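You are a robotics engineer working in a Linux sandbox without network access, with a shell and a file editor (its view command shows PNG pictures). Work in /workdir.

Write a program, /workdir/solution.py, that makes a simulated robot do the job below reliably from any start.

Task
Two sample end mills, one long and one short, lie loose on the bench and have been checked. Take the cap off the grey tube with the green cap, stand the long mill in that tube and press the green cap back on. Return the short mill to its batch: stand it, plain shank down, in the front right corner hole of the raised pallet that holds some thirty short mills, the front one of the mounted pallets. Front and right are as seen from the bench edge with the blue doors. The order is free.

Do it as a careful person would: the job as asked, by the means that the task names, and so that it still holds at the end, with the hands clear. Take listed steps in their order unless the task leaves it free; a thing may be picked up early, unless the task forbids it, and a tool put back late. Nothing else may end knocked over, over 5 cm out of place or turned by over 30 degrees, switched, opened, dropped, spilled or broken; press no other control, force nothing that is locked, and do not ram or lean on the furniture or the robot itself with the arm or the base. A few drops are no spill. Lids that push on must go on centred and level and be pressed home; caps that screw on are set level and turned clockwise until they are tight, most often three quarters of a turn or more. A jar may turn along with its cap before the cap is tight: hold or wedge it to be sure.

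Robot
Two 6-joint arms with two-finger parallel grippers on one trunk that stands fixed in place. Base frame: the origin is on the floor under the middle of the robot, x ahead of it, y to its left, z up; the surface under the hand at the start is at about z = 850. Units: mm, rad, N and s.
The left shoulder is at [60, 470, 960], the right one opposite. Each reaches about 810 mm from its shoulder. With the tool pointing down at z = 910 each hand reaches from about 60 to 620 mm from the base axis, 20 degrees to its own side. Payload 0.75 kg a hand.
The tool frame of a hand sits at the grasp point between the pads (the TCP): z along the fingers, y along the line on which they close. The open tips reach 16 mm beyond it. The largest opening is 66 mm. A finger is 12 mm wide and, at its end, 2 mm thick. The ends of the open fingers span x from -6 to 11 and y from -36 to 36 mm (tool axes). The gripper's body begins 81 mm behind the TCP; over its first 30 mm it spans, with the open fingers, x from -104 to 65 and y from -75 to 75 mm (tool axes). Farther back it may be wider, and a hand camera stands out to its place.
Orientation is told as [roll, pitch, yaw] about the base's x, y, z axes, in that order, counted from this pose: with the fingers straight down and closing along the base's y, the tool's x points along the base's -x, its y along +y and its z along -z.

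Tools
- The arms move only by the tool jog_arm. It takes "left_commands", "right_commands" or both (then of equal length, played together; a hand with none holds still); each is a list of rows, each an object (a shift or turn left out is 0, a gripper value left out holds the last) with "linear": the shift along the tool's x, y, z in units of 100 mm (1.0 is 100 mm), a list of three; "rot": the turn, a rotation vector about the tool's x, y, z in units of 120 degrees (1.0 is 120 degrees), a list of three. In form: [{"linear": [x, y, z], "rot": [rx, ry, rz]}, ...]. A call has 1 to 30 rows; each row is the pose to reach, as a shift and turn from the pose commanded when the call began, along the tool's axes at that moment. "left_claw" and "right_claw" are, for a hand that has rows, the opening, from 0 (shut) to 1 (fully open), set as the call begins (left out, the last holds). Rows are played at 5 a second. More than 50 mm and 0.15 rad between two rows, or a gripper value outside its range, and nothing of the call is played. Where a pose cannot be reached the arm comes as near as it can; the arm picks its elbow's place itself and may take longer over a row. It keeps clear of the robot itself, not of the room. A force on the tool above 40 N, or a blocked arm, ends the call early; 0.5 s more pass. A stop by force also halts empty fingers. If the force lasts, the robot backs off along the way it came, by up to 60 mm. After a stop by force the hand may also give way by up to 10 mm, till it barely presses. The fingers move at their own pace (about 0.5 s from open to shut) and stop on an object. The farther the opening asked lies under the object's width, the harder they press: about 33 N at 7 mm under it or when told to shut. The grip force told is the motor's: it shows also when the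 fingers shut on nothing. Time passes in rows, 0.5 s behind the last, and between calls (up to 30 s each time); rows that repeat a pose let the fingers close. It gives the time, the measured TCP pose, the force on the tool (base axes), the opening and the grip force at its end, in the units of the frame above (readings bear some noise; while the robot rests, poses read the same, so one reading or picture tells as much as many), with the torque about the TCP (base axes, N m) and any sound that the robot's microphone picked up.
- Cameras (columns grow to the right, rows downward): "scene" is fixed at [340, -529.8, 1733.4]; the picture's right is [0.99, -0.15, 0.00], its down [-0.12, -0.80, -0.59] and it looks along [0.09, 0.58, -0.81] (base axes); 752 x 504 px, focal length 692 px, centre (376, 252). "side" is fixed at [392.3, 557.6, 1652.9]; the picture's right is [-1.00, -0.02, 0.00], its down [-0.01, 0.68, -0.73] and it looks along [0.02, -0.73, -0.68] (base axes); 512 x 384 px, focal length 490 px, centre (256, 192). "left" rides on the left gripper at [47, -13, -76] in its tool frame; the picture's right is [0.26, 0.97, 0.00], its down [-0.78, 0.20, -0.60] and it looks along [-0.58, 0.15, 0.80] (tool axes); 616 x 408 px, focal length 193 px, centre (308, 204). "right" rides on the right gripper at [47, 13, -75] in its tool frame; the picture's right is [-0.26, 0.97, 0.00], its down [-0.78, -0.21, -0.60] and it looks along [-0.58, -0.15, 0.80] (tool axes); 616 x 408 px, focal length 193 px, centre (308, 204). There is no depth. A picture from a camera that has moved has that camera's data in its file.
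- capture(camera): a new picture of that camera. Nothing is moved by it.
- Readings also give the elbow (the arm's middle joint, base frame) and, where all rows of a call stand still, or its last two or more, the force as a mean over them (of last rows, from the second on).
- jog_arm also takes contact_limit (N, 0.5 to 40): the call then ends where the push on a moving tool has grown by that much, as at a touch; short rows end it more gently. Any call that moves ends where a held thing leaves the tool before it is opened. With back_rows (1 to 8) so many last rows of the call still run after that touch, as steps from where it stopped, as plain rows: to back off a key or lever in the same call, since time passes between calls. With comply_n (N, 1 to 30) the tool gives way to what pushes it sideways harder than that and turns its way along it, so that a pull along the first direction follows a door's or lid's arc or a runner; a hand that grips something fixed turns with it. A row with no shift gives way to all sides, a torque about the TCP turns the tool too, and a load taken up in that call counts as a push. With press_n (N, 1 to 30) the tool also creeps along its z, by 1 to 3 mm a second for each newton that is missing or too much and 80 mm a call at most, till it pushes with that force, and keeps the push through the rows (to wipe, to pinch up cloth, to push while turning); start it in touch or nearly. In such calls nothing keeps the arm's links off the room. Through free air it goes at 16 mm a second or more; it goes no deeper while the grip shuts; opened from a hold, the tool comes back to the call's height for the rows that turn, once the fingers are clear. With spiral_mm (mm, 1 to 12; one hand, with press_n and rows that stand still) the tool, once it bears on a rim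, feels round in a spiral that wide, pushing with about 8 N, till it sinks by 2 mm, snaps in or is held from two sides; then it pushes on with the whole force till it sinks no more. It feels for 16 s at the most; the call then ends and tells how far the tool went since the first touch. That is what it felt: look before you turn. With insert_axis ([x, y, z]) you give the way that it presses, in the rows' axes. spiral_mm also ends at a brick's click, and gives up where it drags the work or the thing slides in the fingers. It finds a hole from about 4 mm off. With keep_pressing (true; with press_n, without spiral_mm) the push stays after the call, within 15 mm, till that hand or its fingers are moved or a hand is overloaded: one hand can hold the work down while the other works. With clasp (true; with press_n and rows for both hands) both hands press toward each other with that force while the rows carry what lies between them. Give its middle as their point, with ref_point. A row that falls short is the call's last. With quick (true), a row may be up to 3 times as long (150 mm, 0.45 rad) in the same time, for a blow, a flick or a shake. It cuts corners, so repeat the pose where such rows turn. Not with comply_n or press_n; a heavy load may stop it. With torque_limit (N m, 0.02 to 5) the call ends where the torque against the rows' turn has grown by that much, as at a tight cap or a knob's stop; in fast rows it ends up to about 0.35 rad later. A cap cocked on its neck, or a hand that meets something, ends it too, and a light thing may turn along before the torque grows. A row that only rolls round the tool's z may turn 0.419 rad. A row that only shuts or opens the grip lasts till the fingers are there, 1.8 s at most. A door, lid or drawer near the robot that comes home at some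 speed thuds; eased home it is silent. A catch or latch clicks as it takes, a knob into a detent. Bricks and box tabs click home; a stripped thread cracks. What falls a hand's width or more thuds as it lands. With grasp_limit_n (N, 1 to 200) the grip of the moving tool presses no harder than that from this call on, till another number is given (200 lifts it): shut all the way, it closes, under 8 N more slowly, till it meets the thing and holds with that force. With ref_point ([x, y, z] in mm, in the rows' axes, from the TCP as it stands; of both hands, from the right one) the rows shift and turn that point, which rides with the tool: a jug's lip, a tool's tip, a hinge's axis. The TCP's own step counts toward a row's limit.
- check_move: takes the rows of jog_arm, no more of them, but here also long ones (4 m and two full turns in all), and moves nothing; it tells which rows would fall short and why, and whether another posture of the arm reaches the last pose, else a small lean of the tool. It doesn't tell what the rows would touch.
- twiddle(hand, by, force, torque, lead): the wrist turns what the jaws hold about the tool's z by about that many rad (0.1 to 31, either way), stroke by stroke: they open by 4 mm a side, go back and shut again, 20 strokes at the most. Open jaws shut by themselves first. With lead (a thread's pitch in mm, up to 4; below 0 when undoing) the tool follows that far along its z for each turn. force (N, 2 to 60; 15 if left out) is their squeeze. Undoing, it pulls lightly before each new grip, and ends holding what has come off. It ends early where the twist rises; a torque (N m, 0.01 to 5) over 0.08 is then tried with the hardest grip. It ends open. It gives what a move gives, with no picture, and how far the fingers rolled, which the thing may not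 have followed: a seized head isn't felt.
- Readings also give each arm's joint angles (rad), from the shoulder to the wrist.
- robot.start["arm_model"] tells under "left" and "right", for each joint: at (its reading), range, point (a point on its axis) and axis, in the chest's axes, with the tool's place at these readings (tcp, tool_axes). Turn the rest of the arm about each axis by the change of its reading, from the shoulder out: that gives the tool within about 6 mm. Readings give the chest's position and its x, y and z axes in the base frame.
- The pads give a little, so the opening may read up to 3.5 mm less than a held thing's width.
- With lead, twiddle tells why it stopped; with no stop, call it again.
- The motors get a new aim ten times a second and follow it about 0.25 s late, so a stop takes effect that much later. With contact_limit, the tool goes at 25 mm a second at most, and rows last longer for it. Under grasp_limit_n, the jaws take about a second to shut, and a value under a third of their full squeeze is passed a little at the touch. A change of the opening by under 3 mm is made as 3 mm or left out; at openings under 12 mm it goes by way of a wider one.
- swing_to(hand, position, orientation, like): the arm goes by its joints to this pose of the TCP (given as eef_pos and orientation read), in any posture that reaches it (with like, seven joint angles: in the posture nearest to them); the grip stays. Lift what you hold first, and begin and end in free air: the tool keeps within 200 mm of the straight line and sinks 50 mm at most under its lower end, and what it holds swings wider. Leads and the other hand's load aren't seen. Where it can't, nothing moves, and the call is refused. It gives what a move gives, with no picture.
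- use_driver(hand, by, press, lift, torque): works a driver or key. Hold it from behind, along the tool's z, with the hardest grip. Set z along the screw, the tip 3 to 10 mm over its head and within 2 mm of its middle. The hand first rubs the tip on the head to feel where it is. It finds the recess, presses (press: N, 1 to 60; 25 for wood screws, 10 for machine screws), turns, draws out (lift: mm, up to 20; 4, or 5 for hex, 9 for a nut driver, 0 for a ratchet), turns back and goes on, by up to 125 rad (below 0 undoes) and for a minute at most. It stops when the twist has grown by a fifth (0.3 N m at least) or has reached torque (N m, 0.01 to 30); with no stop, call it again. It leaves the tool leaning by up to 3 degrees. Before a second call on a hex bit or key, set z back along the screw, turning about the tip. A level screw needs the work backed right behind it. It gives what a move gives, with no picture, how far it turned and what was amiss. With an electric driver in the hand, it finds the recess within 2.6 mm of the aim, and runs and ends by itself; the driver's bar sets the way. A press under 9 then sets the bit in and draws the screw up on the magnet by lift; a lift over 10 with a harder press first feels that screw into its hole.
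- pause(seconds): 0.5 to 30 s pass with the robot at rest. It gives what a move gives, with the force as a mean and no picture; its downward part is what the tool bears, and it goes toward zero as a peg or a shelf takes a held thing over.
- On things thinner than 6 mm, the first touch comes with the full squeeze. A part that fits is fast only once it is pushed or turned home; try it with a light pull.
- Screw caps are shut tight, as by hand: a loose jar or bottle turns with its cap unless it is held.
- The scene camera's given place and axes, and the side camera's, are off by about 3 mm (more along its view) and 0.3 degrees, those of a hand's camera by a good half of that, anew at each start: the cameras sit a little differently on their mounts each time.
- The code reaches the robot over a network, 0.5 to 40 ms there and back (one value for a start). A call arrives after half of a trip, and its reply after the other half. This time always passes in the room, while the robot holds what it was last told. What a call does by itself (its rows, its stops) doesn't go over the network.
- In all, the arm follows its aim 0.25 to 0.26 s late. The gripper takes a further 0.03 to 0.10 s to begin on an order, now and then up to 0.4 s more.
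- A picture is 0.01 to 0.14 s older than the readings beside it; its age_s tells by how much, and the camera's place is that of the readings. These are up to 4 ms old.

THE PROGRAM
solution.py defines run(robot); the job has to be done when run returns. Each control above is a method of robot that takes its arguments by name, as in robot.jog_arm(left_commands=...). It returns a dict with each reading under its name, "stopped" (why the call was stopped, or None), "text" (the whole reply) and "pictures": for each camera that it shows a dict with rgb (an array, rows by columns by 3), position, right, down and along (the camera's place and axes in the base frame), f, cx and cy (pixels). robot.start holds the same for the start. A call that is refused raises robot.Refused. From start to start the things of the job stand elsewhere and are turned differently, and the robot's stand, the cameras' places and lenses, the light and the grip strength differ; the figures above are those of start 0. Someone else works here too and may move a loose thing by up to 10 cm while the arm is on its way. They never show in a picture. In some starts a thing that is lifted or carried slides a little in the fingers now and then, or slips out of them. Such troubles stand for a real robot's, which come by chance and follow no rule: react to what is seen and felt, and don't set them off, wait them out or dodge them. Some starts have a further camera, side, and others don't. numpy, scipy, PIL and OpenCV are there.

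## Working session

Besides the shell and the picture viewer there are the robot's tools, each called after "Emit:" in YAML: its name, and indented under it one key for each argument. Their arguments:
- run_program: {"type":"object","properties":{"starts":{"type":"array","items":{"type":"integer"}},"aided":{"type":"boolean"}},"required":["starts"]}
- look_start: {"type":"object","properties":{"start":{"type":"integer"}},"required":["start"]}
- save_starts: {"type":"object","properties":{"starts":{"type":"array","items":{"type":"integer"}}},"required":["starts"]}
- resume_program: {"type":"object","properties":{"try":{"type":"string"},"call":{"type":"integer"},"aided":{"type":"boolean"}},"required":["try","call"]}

Start 0 reads:
clock: 0.0
left_eef_pos: [265.8, 117.1, 1161.8]
left_orientation: [0.011, 0.007, 0.0]
left_ft_force: [-0.9, 0.4, -1.6]
left_moment: [-0.07, -0.03, -0.01]
left_grip_width: 66.0
left_finger_force: 0.0
left_joint angles: [1.042, 0.283, 0.0, 0.84, 0.002, 2.033, 1.042]
left_elbow: [131.0, 348.0, 1230.9]
right_eef_pos: [259.2, -130.7, 1162.3]
right_orientation: [-0.011, 0.007, 0.0]
right_ft_force: [0.1, 0.6, 1.0]
right_moment: [-0.04, 0.05, 0.02]
right_grip_width: 66.0
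right_finger_force: 0.0
right_joint angles: [1.04, 0.211, 0.0, 0.942, 0.002, 2.0, 1.04]
right_elbow: [121.1, -365.0, 1241.1]
chest position: [0.0, 0.0, 959.8]
chest axes: [[1.0, 0.0, 0.0], [0.0, 1.0, 0.0], [0.0, 0.0, 1.0]]
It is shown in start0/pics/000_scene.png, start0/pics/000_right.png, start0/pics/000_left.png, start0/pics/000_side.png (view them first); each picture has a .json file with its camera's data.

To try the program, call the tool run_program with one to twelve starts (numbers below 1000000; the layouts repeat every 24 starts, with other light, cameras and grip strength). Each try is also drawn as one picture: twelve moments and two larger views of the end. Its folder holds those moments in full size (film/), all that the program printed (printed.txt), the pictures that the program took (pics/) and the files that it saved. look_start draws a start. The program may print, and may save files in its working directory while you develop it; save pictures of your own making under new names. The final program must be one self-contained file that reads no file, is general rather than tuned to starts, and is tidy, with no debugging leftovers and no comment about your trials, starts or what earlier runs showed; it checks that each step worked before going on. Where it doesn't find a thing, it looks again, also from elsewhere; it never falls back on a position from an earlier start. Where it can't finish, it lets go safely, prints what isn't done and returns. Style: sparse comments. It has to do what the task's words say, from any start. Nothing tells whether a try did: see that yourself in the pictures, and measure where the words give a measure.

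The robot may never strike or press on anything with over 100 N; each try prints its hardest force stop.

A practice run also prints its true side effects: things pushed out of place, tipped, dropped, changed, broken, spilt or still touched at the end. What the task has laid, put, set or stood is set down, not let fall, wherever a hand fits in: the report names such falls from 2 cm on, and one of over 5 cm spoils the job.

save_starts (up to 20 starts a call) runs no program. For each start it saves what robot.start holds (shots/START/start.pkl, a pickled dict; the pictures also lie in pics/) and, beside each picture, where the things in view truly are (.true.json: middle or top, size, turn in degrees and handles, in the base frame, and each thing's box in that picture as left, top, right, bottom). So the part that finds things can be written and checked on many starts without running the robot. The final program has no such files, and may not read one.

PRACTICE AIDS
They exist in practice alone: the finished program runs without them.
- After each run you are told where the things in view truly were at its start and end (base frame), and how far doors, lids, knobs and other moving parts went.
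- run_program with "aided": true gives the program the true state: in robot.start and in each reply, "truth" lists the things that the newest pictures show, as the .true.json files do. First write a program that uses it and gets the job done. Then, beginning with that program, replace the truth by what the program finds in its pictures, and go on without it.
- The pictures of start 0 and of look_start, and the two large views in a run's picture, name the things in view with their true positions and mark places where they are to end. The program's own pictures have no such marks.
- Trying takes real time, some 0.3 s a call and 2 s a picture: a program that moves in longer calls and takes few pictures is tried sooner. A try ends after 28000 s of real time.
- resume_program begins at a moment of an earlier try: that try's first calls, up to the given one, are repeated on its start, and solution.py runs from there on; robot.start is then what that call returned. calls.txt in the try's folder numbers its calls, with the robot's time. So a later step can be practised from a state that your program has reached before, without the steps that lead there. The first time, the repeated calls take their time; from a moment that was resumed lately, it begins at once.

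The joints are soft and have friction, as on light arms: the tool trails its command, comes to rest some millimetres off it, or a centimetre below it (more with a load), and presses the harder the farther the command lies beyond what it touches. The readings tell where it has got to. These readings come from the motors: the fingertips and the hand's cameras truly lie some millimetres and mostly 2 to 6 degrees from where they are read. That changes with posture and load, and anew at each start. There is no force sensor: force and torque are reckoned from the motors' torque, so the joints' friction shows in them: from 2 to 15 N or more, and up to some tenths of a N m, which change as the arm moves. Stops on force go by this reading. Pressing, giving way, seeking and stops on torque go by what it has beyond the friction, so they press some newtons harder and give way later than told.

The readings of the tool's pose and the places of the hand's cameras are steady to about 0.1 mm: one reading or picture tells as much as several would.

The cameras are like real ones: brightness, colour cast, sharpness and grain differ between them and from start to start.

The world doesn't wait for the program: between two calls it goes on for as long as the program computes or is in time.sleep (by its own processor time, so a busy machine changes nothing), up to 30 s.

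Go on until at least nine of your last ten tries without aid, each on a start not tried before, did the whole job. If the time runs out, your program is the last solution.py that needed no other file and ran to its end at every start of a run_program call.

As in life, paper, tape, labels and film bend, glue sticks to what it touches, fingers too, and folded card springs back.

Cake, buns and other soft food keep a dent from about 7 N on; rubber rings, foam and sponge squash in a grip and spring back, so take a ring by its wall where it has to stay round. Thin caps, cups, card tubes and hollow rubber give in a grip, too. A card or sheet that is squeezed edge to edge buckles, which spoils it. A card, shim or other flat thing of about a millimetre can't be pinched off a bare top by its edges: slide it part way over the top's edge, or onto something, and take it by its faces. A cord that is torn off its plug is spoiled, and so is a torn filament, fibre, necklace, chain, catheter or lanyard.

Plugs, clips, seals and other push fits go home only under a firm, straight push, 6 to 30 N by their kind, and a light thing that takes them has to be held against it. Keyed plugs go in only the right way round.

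```bash
cd /workdir; ls -laR . | head -50; cat start0/pics/*.json; nproc; free -g; python3 -V
```

```text
.:
total 16
drwxr-xr-x  4 agent agent 4096 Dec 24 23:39 .
drwxr-xr-x 22 root  root  4096 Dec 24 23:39 ..
drwxr-xr-x  2 agent agent 4096 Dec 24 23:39 pics
drwxr-xr-x  3 agent agent 4096 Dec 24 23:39 start0

./pics:
total 8
drwxr-xr-x 2 agent agent 4096 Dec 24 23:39 .
drwxr-xr-x 4 agent agent 4096 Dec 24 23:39 ..

./start0:
total 12
drwxr-xr-x 3 agent agent 4096 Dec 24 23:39 .
drwxr-xr-x 4 agent agent 4096 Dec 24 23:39 ..
drwxr-xr-x 2 agent agent 4096 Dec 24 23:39 pics

./start0/pics:
total 1684
drwxr-xr-x 2 agent agent   4096 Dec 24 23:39 .
drwxr-xr-x 3 agent agent   4096 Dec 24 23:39 ..
-rw-r--r-- 1 agent agent    195 Jan  1  1970 000_left.json
-rw-r--r-- 1 agent agent 375507 Jan  1  1970 000_left.png
-rw-r--r-- 1 agent agent    199 Jan  1  1970 000_right.json
-rw-r--r-- 1 agent agent 370208 Jan  1  1970 000_right.png
-rw-r--r-- 1 agent agent    196 Jan  1  1970 000_scene.json
-rw-r--r-- 1 agent agent 598479 Jan  1  1970 000_scene.png
-rw-r--r-- 1 agent agent    194 Jan  1  1970 000_side.json
-rw-r--r-- 1 agent agent 346060 Jan  1  1970 000_side.png
{"position": [219.5, 103.0, 1237.5], "right": [-0.257, 0.9664, 0.0117], "down": [0.7803, 0.2003, 0.5925], "along": [0.5702, 0.1614, -0.8055], "f": 193.4, "cx": 308.0, "cy": 204.0, "age_s": 0.022}{"position": [212.0, -116.5, 1237.5], "right": [0.2555, 0.9667, -0.0126], "down": [0.7801, -0.1984, 0.5933], "along": [0.5711, -0.1613, -0.8048], "f": 193.4, "cx": 308.0, "cy": 204.0, "age_s": 0.022}{"position": [340.0, -529.8, 1733.4], "right": [0.9885, -0.1513, 0.0], "down": [-0.1225, -0.8005, -0.5867], "along": [0.0888, 0.5799, -0.8098], "f": 692.4, "cx": 376.0, "cy": 252.0, "age_s": 0.04}{"position": [392.3, 557.6, 1652.9], "right":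 [-0.9998, -0.0219, 0.0], "down": [-0.015, 0.6828, -0.7304], "along": [0.016, -0.7303, -0.683], "f": 490.5, "cx": 256.0, "cy": 192.0, "age_s": 0.045}2
               total        used        free      shared  buff/cache   available
Mem:               3           0           3           0           0           3
Swap:              0           0           0
Python 3.13.15
```

View /workdir/start0/pics/000_scene.png

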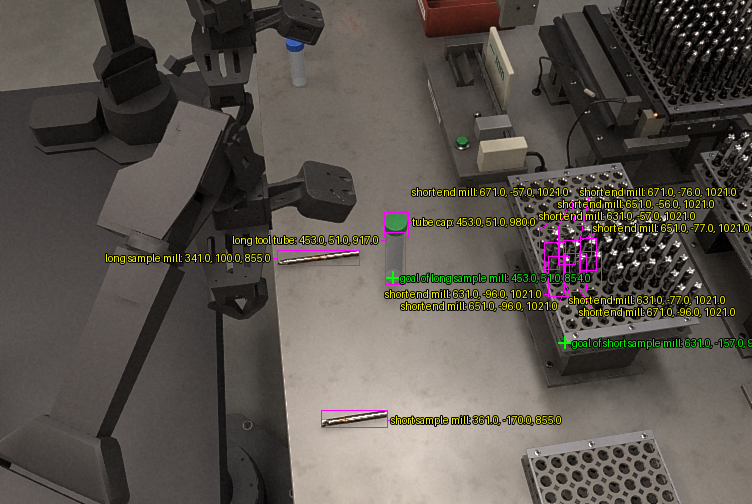

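View /workdir/start0/pics/000_right.png

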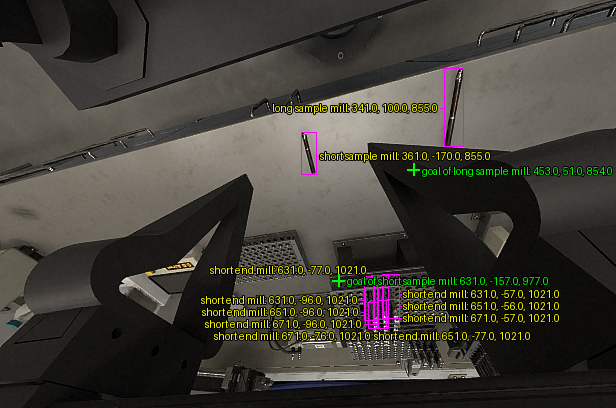

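View /workdir/start0/pics/000_left.png

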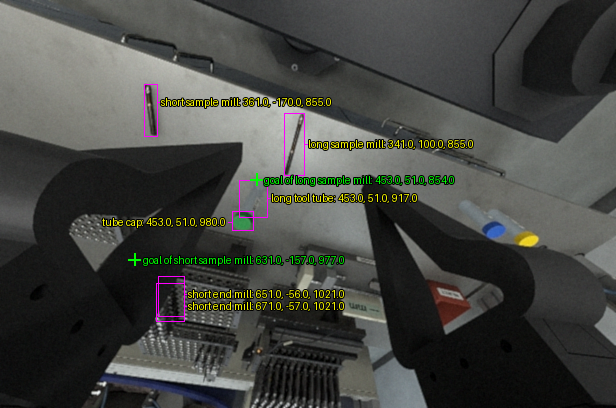

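View /workdir/start0/pics/000_side.png

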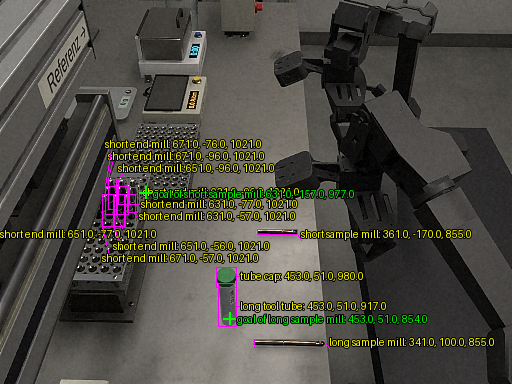

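Emit:
save_starts:
  starts: [0,1,2,3,4,5,6,7,8,9,10,11]

```text
shots/0: start.pkl, pics/000_scene.true.json, pics/000_right.true.json, pics/000_left.true.json, pics/000_side.true.json
shots/1: start.pkl, pics/000_scene.true.json, pics/000_right.true.json, pics/000_left.true.json, pics/000_side.true.json
shots/2: start.pkl, pics/000_scene.true.json, pics/000_right.true.json, pics/000_left.true.json, pics/000_side.true.json
shots/3: start.pkl, pics/000_scene.true.json, pics/000_right.true.json, pics/000_left.true.json, pics/000_side.true.json
shots/4: start.pkl, pics/000_scene.true.json, pics/000_right.true.json, pics/000_left.true.json, pics/000_side.true.json
shots/5: start.pkl, pics/000_scene.true.json, pics/000_right.true.json, pics/000_left.true.json, pics/000_side.true.json
shots/6: start.pkl, pics/000_scene.true.json, pics/000_right.true.json, pics/000_left.true.json, pics/000_side.true.json
shots/7: start.pkl, pics/000_scene.true.json, pics/000_right.true.json, pics/000_left.true.json, pics/000_side.true.json
shots/8: start.pkl, pics/000_scene.true.json, pics/000_right.true.json, pics/000_left.true.json, pics/000_side.true.json
shots/9: start.pkl, pics/000_scene.true.json, pics/000_right.true.json, pics/000_left.true.json, pics/000_side.true.json
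shots/10: start.pkl, pics/000_scene.true.json, pics/000_right.true.json, pics/000_left.true.json, pics/000_side.true.json
shots/11: start.pkl, pics/000_scene.true.json, pics/000_right.true.json, pics/000_left.true.json, pics/000_side.true.json
```

```bash
cd /workdir; ls -R shots/0; for f in shots/0/pics/*scene.true.json; do python3 -m json.tool --compact $f; done; python3 -c "
import pickle,pprint
d=pickle.load(open('shots/0/start.pkl','rb'))
for k,v in d.items():
    if k=='pictures':
        for c,p in v.items(): print(c,{a:(b if a!='rgb' else b.shape) for a,b in p.items()})
    else: print(k, v)
"; pip list 2>/dev/null
```

```text
shots/0:
pics
start.pkl

shots/0/pics:
000_left.json
000_left.png
000_left.true.json
000_right.json
000_right.png
000_right.true.json
000_scene.json
000_scene.png
000_scene.true.json
000_side.json
000_side.png
000_side.true.json
{"time_s":0.0,"things":[{"name":"long tool tube","centre":[453.0,51.0,917.0],"size":[28.0,28.0,134.0],"yaw":-138.0,"tilt":0,"foot_top_z":[850.0,984.0],"box":[385,232,405,284]},{"name":"long sample mill","centre":[341.0,100.0,855.0],"size":[10.0,10.0,128.0],"yaw":-90.0,"tilt":90,"foot_top_z":[850.0,860.0],"box":[277,250,359,265]},{"name":"tube","top":[453.0,51.0,854.0],"size":[16.0,16.0],"yaw":-138.0},{"name":"short sample mill","centre":[361.0,-170.0,855.0],"size":[10.0,10.0,89.0],"yaw":-90.0,"tilt":90,"foot_top_z":[850.0,860.0],"box":[321,410,387,427]},{"name":"front pallet front right hole","top":[631.0,-157.0,977.0],"size":[12.0,12.0],"yaw":-90.0},{"name":"tube cap","centre":[453.0,51.0,980.0],"size":[33.0,32.0,14.0],"yaw":-138.0,"tilt":0,"foot_top_z":[973.0,987.0],"box":[384,212,408,237]},{"name":"short end mill","centre":[631.0,-96.0,1021.0],"size":[10.0,10.0,89.0],"yaw":157.0,"tilt":0,"foot_top_z":[977.0,1066.0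],"box":[548,256,569,296]},{"name":"short end mill","centre":[631.0,-77.0,1021.0],"size":[10.0,10.0,89.0],"yaw":-108.0,"tilt":0,"foot_top_z":[977.0,1066.0],"box":[544,242,565,283]},{"name":"short end mill","centre":[631.0,-57.0,1021.0],"size":[10.0,10.0,89.0],"yaw":136.0,"tilt":0,"foot_top_z":[977.0,1066.0],"box":[539,229,559,269]},{"name":"short end mill","centre":[651.0,-96.0,1021.0],"size":[10.0,10.0,89.0],"yaw":-174.0,"tilt":0,"foot_top_z":[977.0,1066.0],"box":[564,253,586,291]},{"name":"short end mill","centre":[651.0,-77.0,1021.0],"size":[10.0,10.0,89.0],"yaw":79.0,"tilt":0,"foot_top_z":[977.0,1066.0],"box":[563,240,580,277]},{"name":"short end mill","centre":[651.0,-56.0,1021.0],"size":[10.0,10.0,89.0],"yaw":82.0,"tilt":0,"foot_top_z":[977.0,1066.0],"box":[558,227,575,264]},{"name":"short end mill","centre":[671.0,-96.0,1021.0],"size":[10.0,10.0,89.0],"yaw":-128.0,"tilt":0,"foot_top_z":[977.0,1066.0],"box":[579,251,601,289]},{"name":"short end mill","centre":[671.0,-76.0,1021.0],"size":[10.0,10.0,89.0],"yaw":44.0,"tilt":0,"foot_top_z":[977.0,1066.0],"box":[580,238,596,270]},{"name":"short end mill","centre":[671.0,-57.0,1021.0],"size":[10.0,10.0,89.0],"yaw":147.0,"tilt":0,"foot_top_z":[977.0,1066.0],"box":[575,225,591,257]}]}
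stopped None
text clock: 0.0
left_eef_pos: [265.8, 117.1, 1161.8]
left_orientation: [0.011, 0.007, 0.0]
left_ft_force: [-0.9, 0.4, -1.6]
left_moment: [-0.07, -0.03, -0.01]
left_grip_width: 66.0
left_finger_force: 0.0
left_joint angles: [1.042, 0.283, 0.0, 0.84, 0.002, 2.033, 1.042]
left_elbow: [131.0, 348.0, 1230.9]
right_eef_pos: [259.2, -130.7, 1162.3]
right_orientation: [-0.011, 0.007, 0.0]
right_ft_force: [0.1, 0.6, 1.0]
right_moment: [-0.04, 0.05, 0.02]
right_grip_width: 66.0
right_finger_force: 0.0
right_joint angles: [1.04, 0.211, 0.0, 0.942, 0.002, 2.0, 1.04]
right_elbow: [121.1, -365.0, 1241.1]
chest position: [0.0, 0.0, 959.8]
chest axes: [[1.0, 0.0, 0.0], [0.0, 1.0, 0.0], [0.0, 0.0, 1.0]]
clock 0.0
left_eef_pos [265.8, 117.1, 1161.8]
left_orientation [0.011, 0.007, 0.0]
left_ft_force [-0.9, 0.4, -1.6]
left_moment [-0.07, -0.03, -0.01]
left_grip_width 66.0
left_finger_force 0.0
left_joint angles [1.042, 0.283, 0.0, 0.84, 0.002, 2.033, 1.042]
left_elbow [131.0, 348.0, 1230.9]
right_eef_pos [259.2, -130.7, 1162.3]
right_orientation [-0.011, 0.007, 0.0]
right_ft_force [0.1, 0.6, 1.0]
right_moment [-0.04, 0.05, 0.02]
right_grip_width 66.0
right_finger_force 0.0
right_joint angles [1.04, 0.211, 0.0, 0.942, 0.002, 2.0, 1.04]
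right_elbow [121.1, -365.0, 1241.1]
chest position [0.0, 0.0, 959.8]
chest axes [[1.0, 0.0, 0.0], [0.0, 1.0, 0.0], [0.0, 0.0, 1.0]]
scene {'position': array([ 340. , -529.8, 1733.4]), 'right': array([ 0.9885, -0.1513,  0.    ]), 'down': array([-0.1225, -0.8005, -0.5867]), 'along': array([ 0.0888,  0.5799, -0.8098]), 'f': 692.4, 'cx': 376.0, 'cy': 252.0, 'age_s': 0.04, 'rgb': (504, 752, 3)}
right {'position': array([ 212. , -116.5, 1237.5]), 'right': array([ 0.2555,  0.9667, -0.0126]), 'down': array([ 0.7801, -0.1984,  0.5933]), 'along': array([ 0.5711, -0.1613, -0.8048]), 'f': 193.4, 'cx': 308.0, 'cy': 204.0, 'age_s': 0.022, 'rgb': (408, 616, 3)}
left {'position': array([ 219.5,  103. , 1237.5]), 'right': array([-0.257 ,  0.9664,  0.0117]), 'down': array([0.7803, 0.2003, 0.5925]), 'along': array([ 0.5702,  0.1614, -0.8055]), 'f': 193.4, 'cx': 308.0, 'cy': 204.0, 'age_s': 0.022, 'rgb': (408, 616, 3)}
side {'position': array([ 392.3,  557.6, 1652.9]), 'right': array([-0.9998, -0.0219,  0.    ]), 'down': array([-0.015 ,  0.6828, -0.7304]), 'along': array([ 0.016 , -0.7303, -0.683 ]), 'f': 490.5, 'cx': 256.0, 'cy': 192.0, 'age_s': 0.045, 'rgb': (384, 512, 3)}
arm_model {'left': {'at': [1.04249, 0.28274, 0.00017, 0.83985, 0.00175, 2.03244, 1.04231], 'range': [[-3.05433, 3.05433], [-1.81514, 1.22173], [0.0, 0.0], [0.03491, 3.10669], [-3.05433, 3.05433], [-1.8326, 2.19911], [-3.05433, 3.05433]], 'point': [[60.0, 470.0, -48.0], [60.0, 470.0, 0.0], [60.0, 470.0, 0.0], [131.0, 348.3, 271.5], [221.9, 192.6, 358.1], [267.3, 114.8, 401.5], [266.4, 115.9, 296.7]], 'axis': [[0.0, 0.0, -1.0], [0.8637, 0.504, 0.0], [0.0, 0.0, 0.0], [0.8637, 0.504, 0.0], [-0.4542, 0.7784, -0.4333], [0.8641, 0.5033, -0.0016], [0.0082, -0.0109, 0.9999]], 'slides': [False, False, False, False, False, False,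 False], 'tcp': [265.7, 117.0, 201.7], 'tool_axes': [[-1.0, 0.0002, 0.0074], [0.0003, 0.9999, 0.0109], [-0.0074, 0.0109, -0.9999]]}, 'right': {'at': [1.03969, 0.21171, 0.0, 0.943, 0.00087, 1.99945, 1.04004], 'range': [[-3.05433, 3.05433], [-1.81514, 1.22173], [0.0, 0.0], [0.03491, 3.10669], [-3.05433, 3.05433], [-1.8326, 2.19911], [-3.05433, 3.05433]], 'point': [[60.0, -470.0, -48.1], [60.0, -470.0, 0.0], [60.0, -470.0, 0.0], [121.4, -365.4, 280.8], [214.1, -207.7, 361.6], [260.4, -128.8, 402.0], [259.7, -129.9, 297.3]], 'axis': [[0.0, 0.0, 1.0], [-0.8622, 0.5065, 0.0], [0.0, 0.0, 0.0], [-0.8622, 0.5065, 0.0], [0.4633, 0.7887, 0.4041], [-0.8624, 0.5062, 0.0009], [-0.0071, -0.0104, -0.9999]], 'slides': [False, False, False, False, False, False, False], 'tcp': [259.1, -130.9, 202.3], 'tool_axes': [[-1.0, 0.0008, 0.0063], [0.0007, 0.9999, -0.0104], [-0.0063, -0.0104, -0.9999]]}}
```

Emit:
save_starts:
  starts: [12,13,14,15,16,17,18,19,20,21,22,23,24,25,26,27,28,29,30,31]

```text
shots/12: start.pkl, pics/000_scene.true.json, pics/000_right.true.json, pics/000_left.true.json, pics/000_side.true.json
shots/13: start.pkl, pics/000_scene.true.json, pics/000_right.true.json, pics/000_left.true.json, pics/000_side.true.json
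shots/14: start.pkl, pics/000_scene.true.json, pics/000_right.true.json, pics/000_left.true.json, pics/000_side.true.json
shots/15: start.pkl, pics/000_scene.true.json, pics/000_right.true.json, pics/000_left.true.json, pics/000_side.true.json
shots/16: start.pkl, pics/000_scene.true.json, pics/000_right.true.json, pics/000_left.true.json, pics/000_side.true.json
shots/17: start.pkl, pics/000_scene.true.json, pics/000_right.true.json, pics/000_left.true.json, pics/000_side.true.json
shots/18: start.pkl, pics/000_scene.true.json, pics/000_right.true.json, pics/000_left.true.json, pics/000_side.true.json
shots/19: start.pkl, pics/000_scene.true.json, pics/000_right.true.json, pics/000_left.true.json, pics/000_side.true.json
shots/20: start.pkl, pics/000_scene.true.json, pics/000_right.true.json, pics/000_left.true.json, pics/000_side.true.json
shots/21: start.pkl, pics/000_scene.true.json, pics/000_right.true.json, pics/000_left.true.json, pics/000_side.true.json
shots/22: start.pkl, pics/000_scene.true.json, pics/000_right.true.json, pics/000_left.true.json, pics/000_side.true.json
shots/23: start.pkl, pics/000_scene.true.json, pics/000_right.true.json, pics/000_left.true.json, pics/000_side.true.json
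shots/24: start.pkl, pics/000_scene.true.json, pics/000_right.true.json, pics/000_left.true.json, pics/000_side.true.json
shots/25: start.pkl, pics/000_scene.true.json, pics/000_right.true.json, pics/000_left.true.json, pics/000_side.true.json
shots/26: start.pkl, pics/000_scene.true.json, pics/000_right.true.json, pics/000_left.true.json, pics/000_side.true.json
shots/27: start.pkl, pics/000_scene.true.json, pics/000_right.true.json, pics/000_left.true.json, pics/000_side.true.json
shots/28: start.pkl, pics/000_scene.true.json, pics/000_right.true.json, pics/000_left.true.json, pics/000_side.true.json
shots/29: start.pkl, pics/000_scene.true.json, pics/000_right.true.json, pics/000_left.true.json, pics/000_side.true.json
shots/30: start.pkl, pics/000_scene.true.json, pics/000_right.true.json, pics/000_left.true.json, pics/000_side.true.json
shots/31: start.pkl, pics/000_scene.true.json, pics/000_right.true.json, pics/000_left.true.json, pics/000_side.true.json
```

```bash
cd /workdir; cat > summ.py <<'E'
import pickle,json,sys,numpy as np
for s in range(32):
    d=pickle.load(open(f'shots/{s}/start.pkl','rb'))
    T={}
    for c in d['pictures']:
        for t in json.load(open(f'shots/{s}/pics/000_{c}.true.json'))['things']:
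            T.setdefault(t['name'],t)
    def f(n):
        t=T.get(n)
        if not t: return n+':None'
        return f"{t.get('centre',t.get('top'))} y{t['yaw']} {t['size']}"
    print(s,list(d['pictures']),np.round(d['pictures']['scene']['position']),d['pictures']['scene']['f'],d['pictures']['scene']['rgb'].shape,d['pictures']['left']['f'],d['pictures']['left']['rgb'].shape,d['left_eef_pos'],d['chest position'])
    for n in ['long tool tube','tube cap','long sample mill','short sample mill','front pallet front right hole']: print('    ',n,f(n))
    o=[n for n in T if n not in ['long tool tube','tube cap','long sample mill','short sample mill','front pallet front right hole','tube','short end mill']]
    if o: print('    other',o)
E
python3 summ.py
```

```text
0 ['scene', 'right', 'left', 'side'] [ 340. -530. 1733.] 692.4 (504, 752, 3) 193.4 (408, 616, 3) [265.8, 117.1, 1161.8] [0.0, 0.0, 959.8]
     long tool tube [453.0, 51.0, 917.0] y-138.0 [28.0, 28.0, 134.0]
     tube cap [453.0, 51.0, 980.0] y-138.0 [33.0, 32.0, 14.0]
     long sample mill [341.0, 100.0, 855.0] y-90.0 [10.0, 10.0, 128.0]
     short sample mill [361.0, -170.0, 855.0] y-90.0 [10.0, 10.0, 89.0]
     front pallet front right hole [631.0, -157.0, 977.0] y-90.0 [12.0, 12.0]
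1 ['scene', 'right', 'left', 'side'] [ 237.  688. 1579.] 588.9 (504, 752, 3) 193.4 (408, 616, 3) [306.5, 177.5, 1162.9] [0.0, 0.1, 960.0]
     long tool tube [420.0, 27.0, 917.0] y101.0 [28.0, 28.0, 134.0]
     tube cap [420.0, 27.0, 980.0] y101.0 [33.0, 32.0, 14.0]
     long sample mill [291.0, 200.0, 855.0] y-90.0 [10.0, 10.0, 128.0]
     short sample mill [310.0, -70.0, 855.0] y-90.0 [10.0, 10.0, 89.0]
     front pallet front right hole [581.0, -57.0, 977.0] y-90.0 [12.0, 12.0]
2 ['scene', 'right', 'left', 'side'] [-358. -404. 1956.] 692.4 (504, 752, 3) 193.4 (408, 616, 3) [300.6, 469.7, 1158.3] [0.0, -0.2, 960.1]
     long tool tube [395.0, -66.0, 917.0] y96.0 [28.0, 28.0, 134.0]
     tube cap [350.0, 520.0, 940.0] y-90.0 [33.0, 32.0, 14.0]
     long sample mill [341.0, 100.0, 855.0] y-90.0 [10.0, 10.0, 128.0]
     short sample mill [361.0, -170.0, 855.0] y-90.0 [10.0, 10.0, 89.0]
     front pallet front right hole [631.0, -157.0, 977.0] y-90.0 [12.0, 12.0]
    other ['short tool tube', 'axis carriage']
3 ['scene', 'right', 'left', 'side'] [ 864.  -17. 1730.] 616.5 (504, 752, 3) 193.4 (408, 616, 3) [264.4, 119.1, 1162.5] [-0.0, 0.0, 960.2]
     long tool tube [396.0, 20.0, 917.0] y-120.0 [28.0, 28.0, 134.0]
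     tube cap [396.0, 20.0, 980.0] y-120.0 [33.0, 32.0, 14.0]
     long sample mill [341.0, 150.0, 855.0] y-90.0 [10.0, 10.0, 128.0]
     short sample mill [360.0, -120.0, 855.0] y-90.0 [10.0, 10.0, 89.0]
     front pallet front right hole [631.0, -107.0, 977.0] y-90.0 [12.0, 12.0]
4 ['scene', 'right', 'left', 'side'] [ 876.   46. 1726.] 629.1 (504, 752, 3) 193.4 (408, 616, 3) [278.6, 83.3, 1162.1] [0.1, -0.0, 960.1]
     long tool tube [367.0, -61.0, 917.0] y101.0 [28.0, 28.0, 134.0]
     tube cap [367.0, -61.0, 980.0] y101.0 [33.0, 32.0, 14.0]
     long sample mill [341.0, 150.0, 855.0] y-90.0 [10.0, 10.0, 128.0]
     short sample mill [360.0, -120.0, 855.0] y-90.0 [10.0, 10.0, 89.0]
     front pallet front right hole [631.0, -107.0, 977.0] y-90.0 [12.0, 12.0]
5 ['scene', 'right', 'left', 'side'] [-138.  309. 1627.] 522.3 (504, 752, 3) 193.4 (408, 616, 3) [286.6, 209.3, 1163.4] [0.2, 0.0, 960.0]
     long tool tube [333.0, 101.0, 917.0] y69.0 [28.0, 28.0, 134.0]
     tube cap [333.0, 101.0, 980.0] y69.0 [33.0, 32.0, 14.0]
     long sample mill [341.0, 200.0, 855.0] y-90.0 [10.0, 10.0, 128.0]
     short sample mill [361.0, -70.0, 855.0] y-90.0 [10.0, 10.0, 89.0]
     front pallet front right hole [631.0, -57.0, 977.0] y-90.0 [12.0, 12.0]
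    other ['pulse key']
6 ['scene', 'right', 'left', 'side'] [ 863. -686. 1836.] 692.4 (504, 752, 3) 193.4 (408, 616, 3) [310.8, 170.9, 1162.7] [0.2, 0.0, 960.0]
     long tool tube [461.0, 75.0, 917.0] y86.0 [28.0, 28.0, 134.0]
     tube cap [461.0, 75.0, 980.0] y86.0 [33.0, 32.0, 14.0]
     long sample mill [341.0, 200.0, 855.0] y-90.0 [10.0, 10.0, 128.0]
     short sample mill [361.0, -70.0, 855.0] y-90.0 [10.0, 10.0, 89.0]
     front pallet front right hole [631.0, -57.0, 977.0] y-90.0 [12.0, 12.0]
7 ['scene', 'right', 'left', 'side'] [ 838. -519. 1537.] 692.4 (504, 752, 3) 193.4 (408, 616, 3) [273.7, 97.1, 1162.6] [0.1, -0.0, 960.1]
     long tool tube [384.0, -17.0, 917.0] y-22.0 [28.0, 28.0, 134.0]
     tube cap [384.0, -17.0, 980.0] y-22.0 [33.0, 32.0, 14.0]
     long sample mill [391.0, 150.0, 855.0] y-90.0 [10.0, 10.0, 128.0]
     short sample mill [410.0, -120.0, 855.0] y-90.0 [10.0, 10.0, 89.0]
     front pallet front right hole [681.0, -107.0, 977.0] y-90.0 [12.0, 12.0]
8 ['scene', 'right', 'left', 'side'] [1041.  -41. 1584.] 692.4 (504, 752, 3) 193.4 (408, 616, 3) [300.6, 469.8, 1158.8] [0.0, -0.1, 960.0]
     long tool tube [312.0, -61.0, 917.0] y94.0 [28.0, 28.0, 134.0]
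     tube cap [300.0, 520.0, 940.0] y-90.0 [33.0, 32.0, 14.0]
     long sample mill [291.0, 100.0, 855.0] y-90.0 [10.0, 10.0, 128.0]
     short sample mill [311.0, -170.0, 855.0] y-90.0 [10.0, 10.0, 89.0]
     front pallet front right hole [581.0, -157.0, 977.0] y-90.0 [12.0, 12.0]
    other ['short tool tube']
9 ['scene', 'right', 'left', 'side'] [1021. -133. 1548.] 640.6 (504, 752, 3) 193.4 (408, 616, 3) [276.2, 90.4, 1161.6] [-0.1, -0.0, 959.9]
     long tool tube [324.0, 29.0, 917.0] y-66.0 [28.0, 28.0, 134.0]
     tube cap [324.0, 29.0, 980.0] y-66.0 [33.0, 32.0, 14.0]
     long sample mill [341.0, 150.0, 855.0] y-90.0 [10.0, 10.0, 128.0]
     short sample mill [361.0, -120.0, 855.0] y-90.0 [10.0, 10.0, 89.0]
     front pallet front right hole [631.0, -107.0, 977.0] y-90.0 [12.0, 12.0]
10 ['scene', 'right', 'left', 'side'] [ 101.  628. 1520.] 576.9 (504, 752, 3) 193.4 (408, 616, 3) [273.7, 97.8, 1162.0] [0.1, -0.1, 960.0]
     long tool tube [450.0, 17.0, 917.0] y-41.0 [28.0, 28.0, 134.0]
     tube cap [450.0, 17.0, 980.0] y-41.0 [33.0, 32.0, 14.0]
     long sample mill [391.0, 150.0, 855.0] y-90.0 [10.0, 10.0, 128.0]
     short sample mill [410.0, -120.0, 855.0] y-90.0 [10.0, 10.0, 89.0]
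     front pallet front right hole [681.0, -107.0, 977.0] y-90.0 [12.0, 12.0]
11 ['scene', 'right', 'left', 'side'] [ 674. -576. 1558.] 692.4 (504, 752, 3) 193.4 (408, 616, 3) [274.6, 94.0, 1162.2] [-0.1, -0.1, 960.0]
     long tool tube [520.0, 1.0, 917.0] y145.0 [28.0, 28.0, 134.0]
     tube cap [520.0, 1.0, 980.0] y145.0 [33.0, 32.0, 14.0]
     long sample mill [341.0, 150.0, 855.0] y-90.0 [10.0, 10.0, 128.0]
     short sample mill [361.0, -120.0, 855.0] y-90.0 [10.0, 10.0, 89.0]
     front pallet front right hole [631.0, -107.0, 977.0] y-90.0 [12.0, 12.0]
12 ['scene', 'right', 'left', 'side'] [ 328. -682. 1511.] 692.4 (504, 752, 3) 193.4 (408, 616, 3) [276.7, 88.9, 1162.5] [0.0, 0.0, 959.8]
     long tool tube [428.0, 2.0, 917.0] y-141.0 [28.0, 28.0, 134.0]
     tube cap [428.0, 2.0, 980.0] y-141.0 [33.0, 32.0, 14.0]
     long sample mill [341.0, 150.0, 855.0] y-90.0 [10.0, 10.0, 128.0]
     short sample mill [360.0, -120.0, 855.0] y-90.0 [10.0, 10.0, 89.0]
     front pallet front right hole [631.0, -107.0, 977.0] y-90.0 [12.0, 12.0]
13 ['scene', 'right', 'left', 'side'] [ -45.  533. 1920.] 499.9 (504, 752, 3) 193.4 (408, 616, 3) [238.8, 671.7, 1154.0] [-0.1, -0.1, 960.1]
     long tool tube [571.0, 128.0, 917.0] y144.0 [28.0, 28.0, 134.0]
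     tube cap [400.0, 650.0, 940.0] y-90.0 [33.0, 32.0, 14.0]
     long sample mill [391.0, 150.0, 855.0] y-90.0 [10.0, 10.0, 128.0]
     short sample mill [411.0, -120.0, 855.0] y-90.0 [10.0, 10.0, 89.0]
     front pallet front right hole [681.0, -107.0, 977.0] y-90.0 [12.0, 12.0]
    other ['short tool tube', 'air valve', 'axis carriage']
14 ['scene', 'right', 'left', 'side'] [ 282. -566. 1645.] 692.4 (504, 752, 3) 193.4 (408, 616, 3) [272.0, 101.9, 1162.1] [0.2, -0.1, 960.1]
     long tool tube [521.0, 55.0, 917.0] y105.0 [28.0, 28.0, 134.0]
     tube cap [521.0, 55.0, 980.0] y105.0 [33.0, 32.0, 14.0]
     long sample mill [391.0, 150.0, 855.0] y-90.0 [10.0, 10.0, 128.0]
     short sample mill [410.0, -120.0, 855.0] y-90.0 [10.0, 10.0, 89.0]
     front pallet front right hole [681.0, -107.0, 977.0] y-90.0 [12.0, 12.0]
15 ['scene', 'right', 'left', 'side'] [1163. -154. 1919.] 692.4 (504, 752, 3) 193.4 (408, 616, 3) [301.1, 469.7, 1159.4] [0.1, 0.0, 960.2]
     long tool tube [456.0, -78.0, 917.0] y87.0 [28.0, 28.0, 134.0]
     tube cap [300.0, 570.0, 940.0] y-90.0 [33.0, 32.0, 14.0]
     long sample mill [291.0, 150.0, 855.0] y-90.0 [10.0, 10.0, 128.0]
     short sample mill [310.0, -120.0, 855.0] y-90.0 [10.0, 10.0, 89.0]
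     front pallet front right hole [581.0, -107.0, 977.0] y-90.0 [12.0, 12.0]
    other ['short tool tube']
16 ['scene', 'right', 'left', 'side'] [ 389.  526. 1726.] 692.4 (504, 752, 3) 193.4 (408, 616, 3) [261.5, 127.4, 1163.1] [-0.0, 0.2, 959.8]
     long tool tube [278.0, 2.0, 917.0] y107.0 [28.0, 28.0, 134.0]
     tube cap [278.0, 2.0, 980.0] y107.0 [33.0, 32.0, 14.0]
     long sample mill [291.0, 150.0, 855.0] y-90.0 [10.0, 10.0, 128.0]
     short sample mill [310.0, -120.0, 855.0] y-90.0 [10.0, 10.0, 89.0]
     front pallet front right hole [581.0, -107.0, 977.0] y-90.0 [12.0, 12.0]
17 ['scene', 'right', 'left', 'side'] [ 674. -792. 1542.] 692.4 (504, 752, 3) 193.4 (408, 616, 3) [305.5, 179.7, 1162.5] [-0.0, 0.0, 960.1]
     long tool tube [443.0, 173.0, 917.0] y-133.0 [28.0, 28.0, 134.0]
     tube cap [443.0, 173.0, 980.0] y-133.0 [33.0, 32.0, 14.0]
     long sample mill [341.0, 200.0, 855.0] y-90.0 [10.0, 10.0, 128.0]
     short sample mill [361.0, -70.0, 855.0] y-90.0 [10.0, 10.0, 89.0]
     front pallet front right hole [631.0, -57.0, 977.0] y-90.0 [12.0, 12.0]
    other ['pulse key']
18 ['scene', 'right', 'left', 'side'] [ 684. -853. 1481.] 692.4 (504, 752, 3) 193.4 (408, 616, 3) [258.2, 134.0, 1162.1] [-0.2, -0.2, 960.0]
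     long tool tube [525.0, 123.0, 917.0] y-148.0 [28.0, 28.0, 134.0]
     tube cap [525.0, 123.0, 980.0] y-148.0 [33.0, 32.0, 14.0]
     long sample mill [391.0, 150.0, 855.0] y-90.0 [10.0, 10.0, 128.0]
     short sample mill [411.0, -120.0, 855.0] y-90.0 [10.0, 10.0, 89.0]
     front pallet front right hole [681.0, -107.0, 977.0] y-90.0 [12.0, 12.0]
19 ['scene', 'right', 'left', 'side'] [ 678. -532. 1773.] 692.4 (504, 752, 3) 193.4 (408, 616, 3) [287.6, 206.9, 1163.2] [0.2, -0.1, 959.9]
     long tool tube [511.0, 125.0, 917.0] y-67.0 [28.0, 28.0, 134.0]
     tube cap [511.0, 125.0, 980.0] y-67.0 [33.0, 32.0, 14.0]
     long sample mill [341.0, 200.0, 855.0] y-90.0 [10.0, 10.0, 128.0]
     short sample mill [361.0, -70.0, 855.0] y-90.0 [10.0, 10.0, 89.0]
     front pallet front right hole [631.0, -57.0, 977.0] y-90.0 [12.0, 12.0]
    other ['pulse key']
20 ['scene', 'right', 'left', 'side'] [ -93.  401. 1717.] 572.2 (504, 752, 3) 193.4 (408, 616, 3) [306.8, 178.6, 1184.2] [0.1, -0.1, 960.0]
     long tool tube [264.0, 71.0, 917.0] y-12.0 [28.0, 28.0, 134.0]
     tube cap [264.0, 71.0, 980.0] y-12.0 [33.0, 32.0, 14.0]
     long sample mill [291.0, 150.0, 855.0] y-90.0 [10.0, 10.0, 128.0]
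     short sample mill [310.0, -120.0, 855.0] y-90.0 [10.0, 10.0, 89.0]
     front pallet front right hole [581.0, -107.0, 977.0] y-90.0 [12.0, 12.0]
21 ['scene', 'right', 'left', 'side'] [-149.  793. 2036.] 692.4 (504, 752, 3) 193.4 (408, 616, 3) [300.4, 469.9, 1160.8] [-0.0, -0.3, 959.9]
     long tool tube [415.0, -28.0, 917.0] y-70.0 [28.0, 28.0, 134.0]
     tube cap [350.0, 520.0, 940.0] y-90.0 [33.0, 32.0, 14.0]
     long sample mill [341.0, 100.0, 855.0] y-90.0 [10.0, 10.0, 128.0]
     short sample mill [360.0, -170.0, 855.0] y-90.0 [10.0, 10.0, 89.0]
     front pallet front right hole [631.0, -157.0, 977.0] y-90.0 [12.0, 12.0]
    other ['short tool tube', 'axis carriage']
22 ['scene', 'right', 'left', 'side'] [ 216.  664. 1561.] 585.5 (504, 752, 3) 193.4 (408, 616, 3) [257.5, 134.5, 1163.0] [-0.0, 0.2, 960.1]
     long tool tube [521.0, 13.0, 917.0] y-44.0 [28.0, 28.0, 134.0]
     tube cap [521.0, 13.0, 980.0] y-44.0 [33.0, 32.0, 14.0]
     long sample mill [341.0, 150.0, 855.0] y-90.0 [10.0, 10.0, 128.0]
     short sample mill [360.0, -120.0, 855.0] y-90.0 [10.0, 10.0, 89.0]
     front pallet front right hole [631.0, -107.0, 977.0] y-90.0 [12.0, 12.0]
23 ['scene', 'right', 'left', 'side'] [ 490. -703. 1474.] 692.4 (504, 752, 3) 193.4 (408, 616, 3) [272.1, 102.5, 1161.8] [-0.0, 0.0, 959.9]
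     long tool tube [441.0, -67.0, 917.0] y148.0 [28.0, 28.0, 134.0]
     tube cap [441.0, -67.0, 980.0] y148.0 [33.0, 32.0, 14.0]
     long sample mill [341.0, 150.0, 855.0] y-90.0 [10.0, 10.0, 128.0]
     short sample mill [360.0, -120.0, 855.0] y-90.0 [10.0, 10.0, 89.0]
     front pallet front right hole [631.0, -107.0, 977.0] y-90.0 [12.0, 12.0]
24 ['scene', 'right', 'left', 'side'] [ 152. -634. 1597.] 692.4 (504, 752, 3) 193.4 (408, 616, 3) [265.3, 117.6, 1161.7] [-0.2, -0.0, 960.1]
     long tool tube [453.0, 51.0, 917.0] y-138.0 [28.0, 28.0, 134.0]
     tube cap [453.0, 51.0, 980.0] y-138.0 [33.0, 32.0, 14.0]
     long sample mill [341.0, 100.0, 855.0] y-90.0 [10.0, 10.0, 128.0]
     short sample mill [360.0, -170.0, 855.0] y-90.0 [10.0, 10.0, 89.0]
     front pallet front right hole [631.0, -157.0, 977.0] y-90.0 [12.0, 12.0]
25 ['scene', 'right', 'left', 'side'] [1087. -121. 1935.] 692.4 (504, 752, 3) 193.4 (408, 616, 3) [302.3, 184.6, 1162.9] [-0.1, -0.0, 959.9]
     long tool tube [420.0, 27.0, 917.0] y101.0 [28.0, 28.0, 134.0]
     tube cap [420.0, 27.0, 980.0] y101.0 [33.0, 32.0, 14.0]
     long sample mill [291.0, 200.0, 855.0] y-90.0 [10.0, 10.0, 128.0]
     short sample mill [310.0, -70.0, 855.0] y-90.0 [10.0, 10.0, 89.0]
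     front pallet front right hole [581.0, -57.0, 977.0] y-90.0 [12.0, 12.0]
26 ['scene', 'right', 'left', 'side'] [1057.   46. 1655.] 692.4 (504, 752, 3) 193.4 (408, 616, 3) [300.5, 469.5, 1159.2] [0.1, 0.1, 960.1]
     long tool tube [395.0, -66.0, 917.0] y96.0 [28.0, 28.0, 134.0]
     tube cap [350.0, 520.0, 940.0] y-90.0 [33.0, 32.0, 14.0]
     long sample mill [341.0, 100.0, 855.0] y-90.0 [10.0, 10.0, 128.0]
     short sample mill [361.0, -170.0, 855.0] y-90.0 [10.0, 10.0, 89.0]
     front pallet front right hole [631.0, -157.0, 977.0] y-90.0 [12.0, 12.0]
    other ['short tool tube']
27 ['scene', 'right', 'left', 'side'] [ 171. -714. 1976.] 692.4 (504, 752, 3) 193.4 (408, 616, 3) [269.1, 108.6, 1162.0] [0.0, 0.1, 960.1]
     long tool tube [396.0, 20.0, 917.0] y-120.0 [28.0, 28.0, 134.0]
     tube cap [396.0, 20.0, 980.0] y-120.0 [33.0, 32.0, 14.0]
     long sample mill [341.0, 150.0, 855.0] y-90.0 [10.0, 10.0, 128.0]
     short sample mill [360.0, -120.0, 855.0] y-90.0 [10.0, 10.0, 89.0]
     front pallet front right hole [631.0, -107.0, 977.0] y-90.0 [12.0, 12.0]
28 ['scene', 'right', 'left', 'side'] [  19.  568. 1765.] 525.1 (504, 752, 3) 193.4 (408, 616, 3) [300.0, 470.1, 1160.2] [0.0, 0.0, 960.0]
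     long tool tube [367.0, -61.0, 917.0] y101.0 [28.0, 28.0, 134.0]
     tube cap [367.0, -61.0, 980.0] y101.0 [33.0, 32.0, 14.0]
     long sample mill [341.0, 150.0, 855.0] y-90.0 [10.0, 10.0, 128.0]
     short sample mill [360.0, -120.0, 855.0] y-90.0 [10.0, 10.0, 89.0]
     front pallet front right hole [631.0, -107.0, 977.0] y-90.0 [12.0, 12.0]
    other ['short tool tube']
29 ['scene', 'right', 'left', 'side'] [1015. -108. 1547.] 644.9 (504, 752, 3) 193.4 (408, 616, 3) [258.4, 132.9, 1163.2] [0.1, -0.1, 960.0]
     long tool tube [333.0, 101.0, 917.0] y69.0 [28.0, 28.0, 134.0]
     tube cap [333.0, 101.0, 980.0] y69.0 [33.0, 32.0, 14.0]
     long sample mill [341.0, 200.0, 855.0] y-90.0 [10.0, 10.0, 128.0]
     short sample mill [361.0, -70.0, 855.0] y-90.0 [10.0, 10.0, 89.0]
     front pallet front right hole [631.0, -57.0, 977.0] y-90.0 [12.0, 12.0]
30 ['scene', 'right', 'left', 'side'] [ 236.  754. 1479.] 592.2 (504, 752, 3) 193.4 (408, 616, 3) [265.4, 118.7, 1162.3] [-0.0, -0.1, 960.0]
     long tool tube [461.0, 75.0, 917.0] y86.0 [28.0, 28.0, 134.0]
     tube cap [461.0, 75.0, 980.0] y86.0 [33.0, 32.0, 14.0]
     long sample mill [341.0, 200.0, 855.0] y-90.0 [10.0, 10.0, 128.0]
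     short sample mill [361.0, -70.0, 855.0] y-90.0 [10.0, 10.0, 89.0]
     front pallet front right hole [631.0, -57.0, 977.0] y-90.0 [12.0, 12.0]
31 ['scene', 'right', 'left', 'side'] [ 202. -586. 1606.] 692.4 (504, 752, 3) 193.4 (408, 616, 3) [271.2, 104.4, 1162.7] [-0.1, -0.1, 960.2]
     long tool tube [384.0, -17.0, 917.0] y-22.0 [28.0, 28.0, 134.0]
     tube cap [384.0, -17.0, 980.0] y-22.0 [33.0, 32.0, 14.0]
     long sample mill [391.0, 150.0, 855.0] y-90.0 [10.0, 10.0, 128.0]
     short sample mill [410.0, -120.0, 855.0] y-90.0 [10.0, 10.0, 89.0]
     front pallet front right hole [681.0, -107.0, 977.0] y-90.0 [12.0, 12.0]
```

```bash
cd /workdir; cat > mont.py <<'E'
import sys,cv2,numpy as np
def mont(ims,cols,out,scale=1.0):
    h=max(i.shape[0] for i in ims); w=max(i.shape[1] for i in ims)
    rows=(len(ims)+cols-1)//cols
    M=np.zeros((rows*h,cols*w,3),np.uint8)
    for k,i in enumerate(ims):
        if i.ndim==2: i=cv2.cvtColor(i,cv2.COLOR_GRAY2BGR)
        M[k//cols*h:k//cols*h+i.shape[0],k%cols*w:k%cols*w+i.shape[1]]=i
    if scale!=1: M=cv2.resize(M,None,fx=scale,fy=scale,interpolation=cv2.INTER_AREA if scale<1 else cv2.INTER_CUBIC)
    cv2.imwrite(out,M)
if __name__=='__main__':
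    out=sys.argv[1]; cols=int(sys.argv[2]); sc=float(sys.argv[3])
    mont([cv2.imread(f) for f in sys.argv[4:]],cols,out,sc)
E
mkdir -p v; python3 mont.py v/a.png 2 1 shots/{0,1,2,3}/pics/000_scene.png;  python3 mont.py v/b.png 3 0.8 shots/{4,5,6,7,8,9,10,11,12}/pics/000_scene.png; python3 mont.py v/c.png 3 0.8 shots/{13,14,15,16,17,18,20,21,23}/pics/000_scene.png
```

```text
(no output)
```

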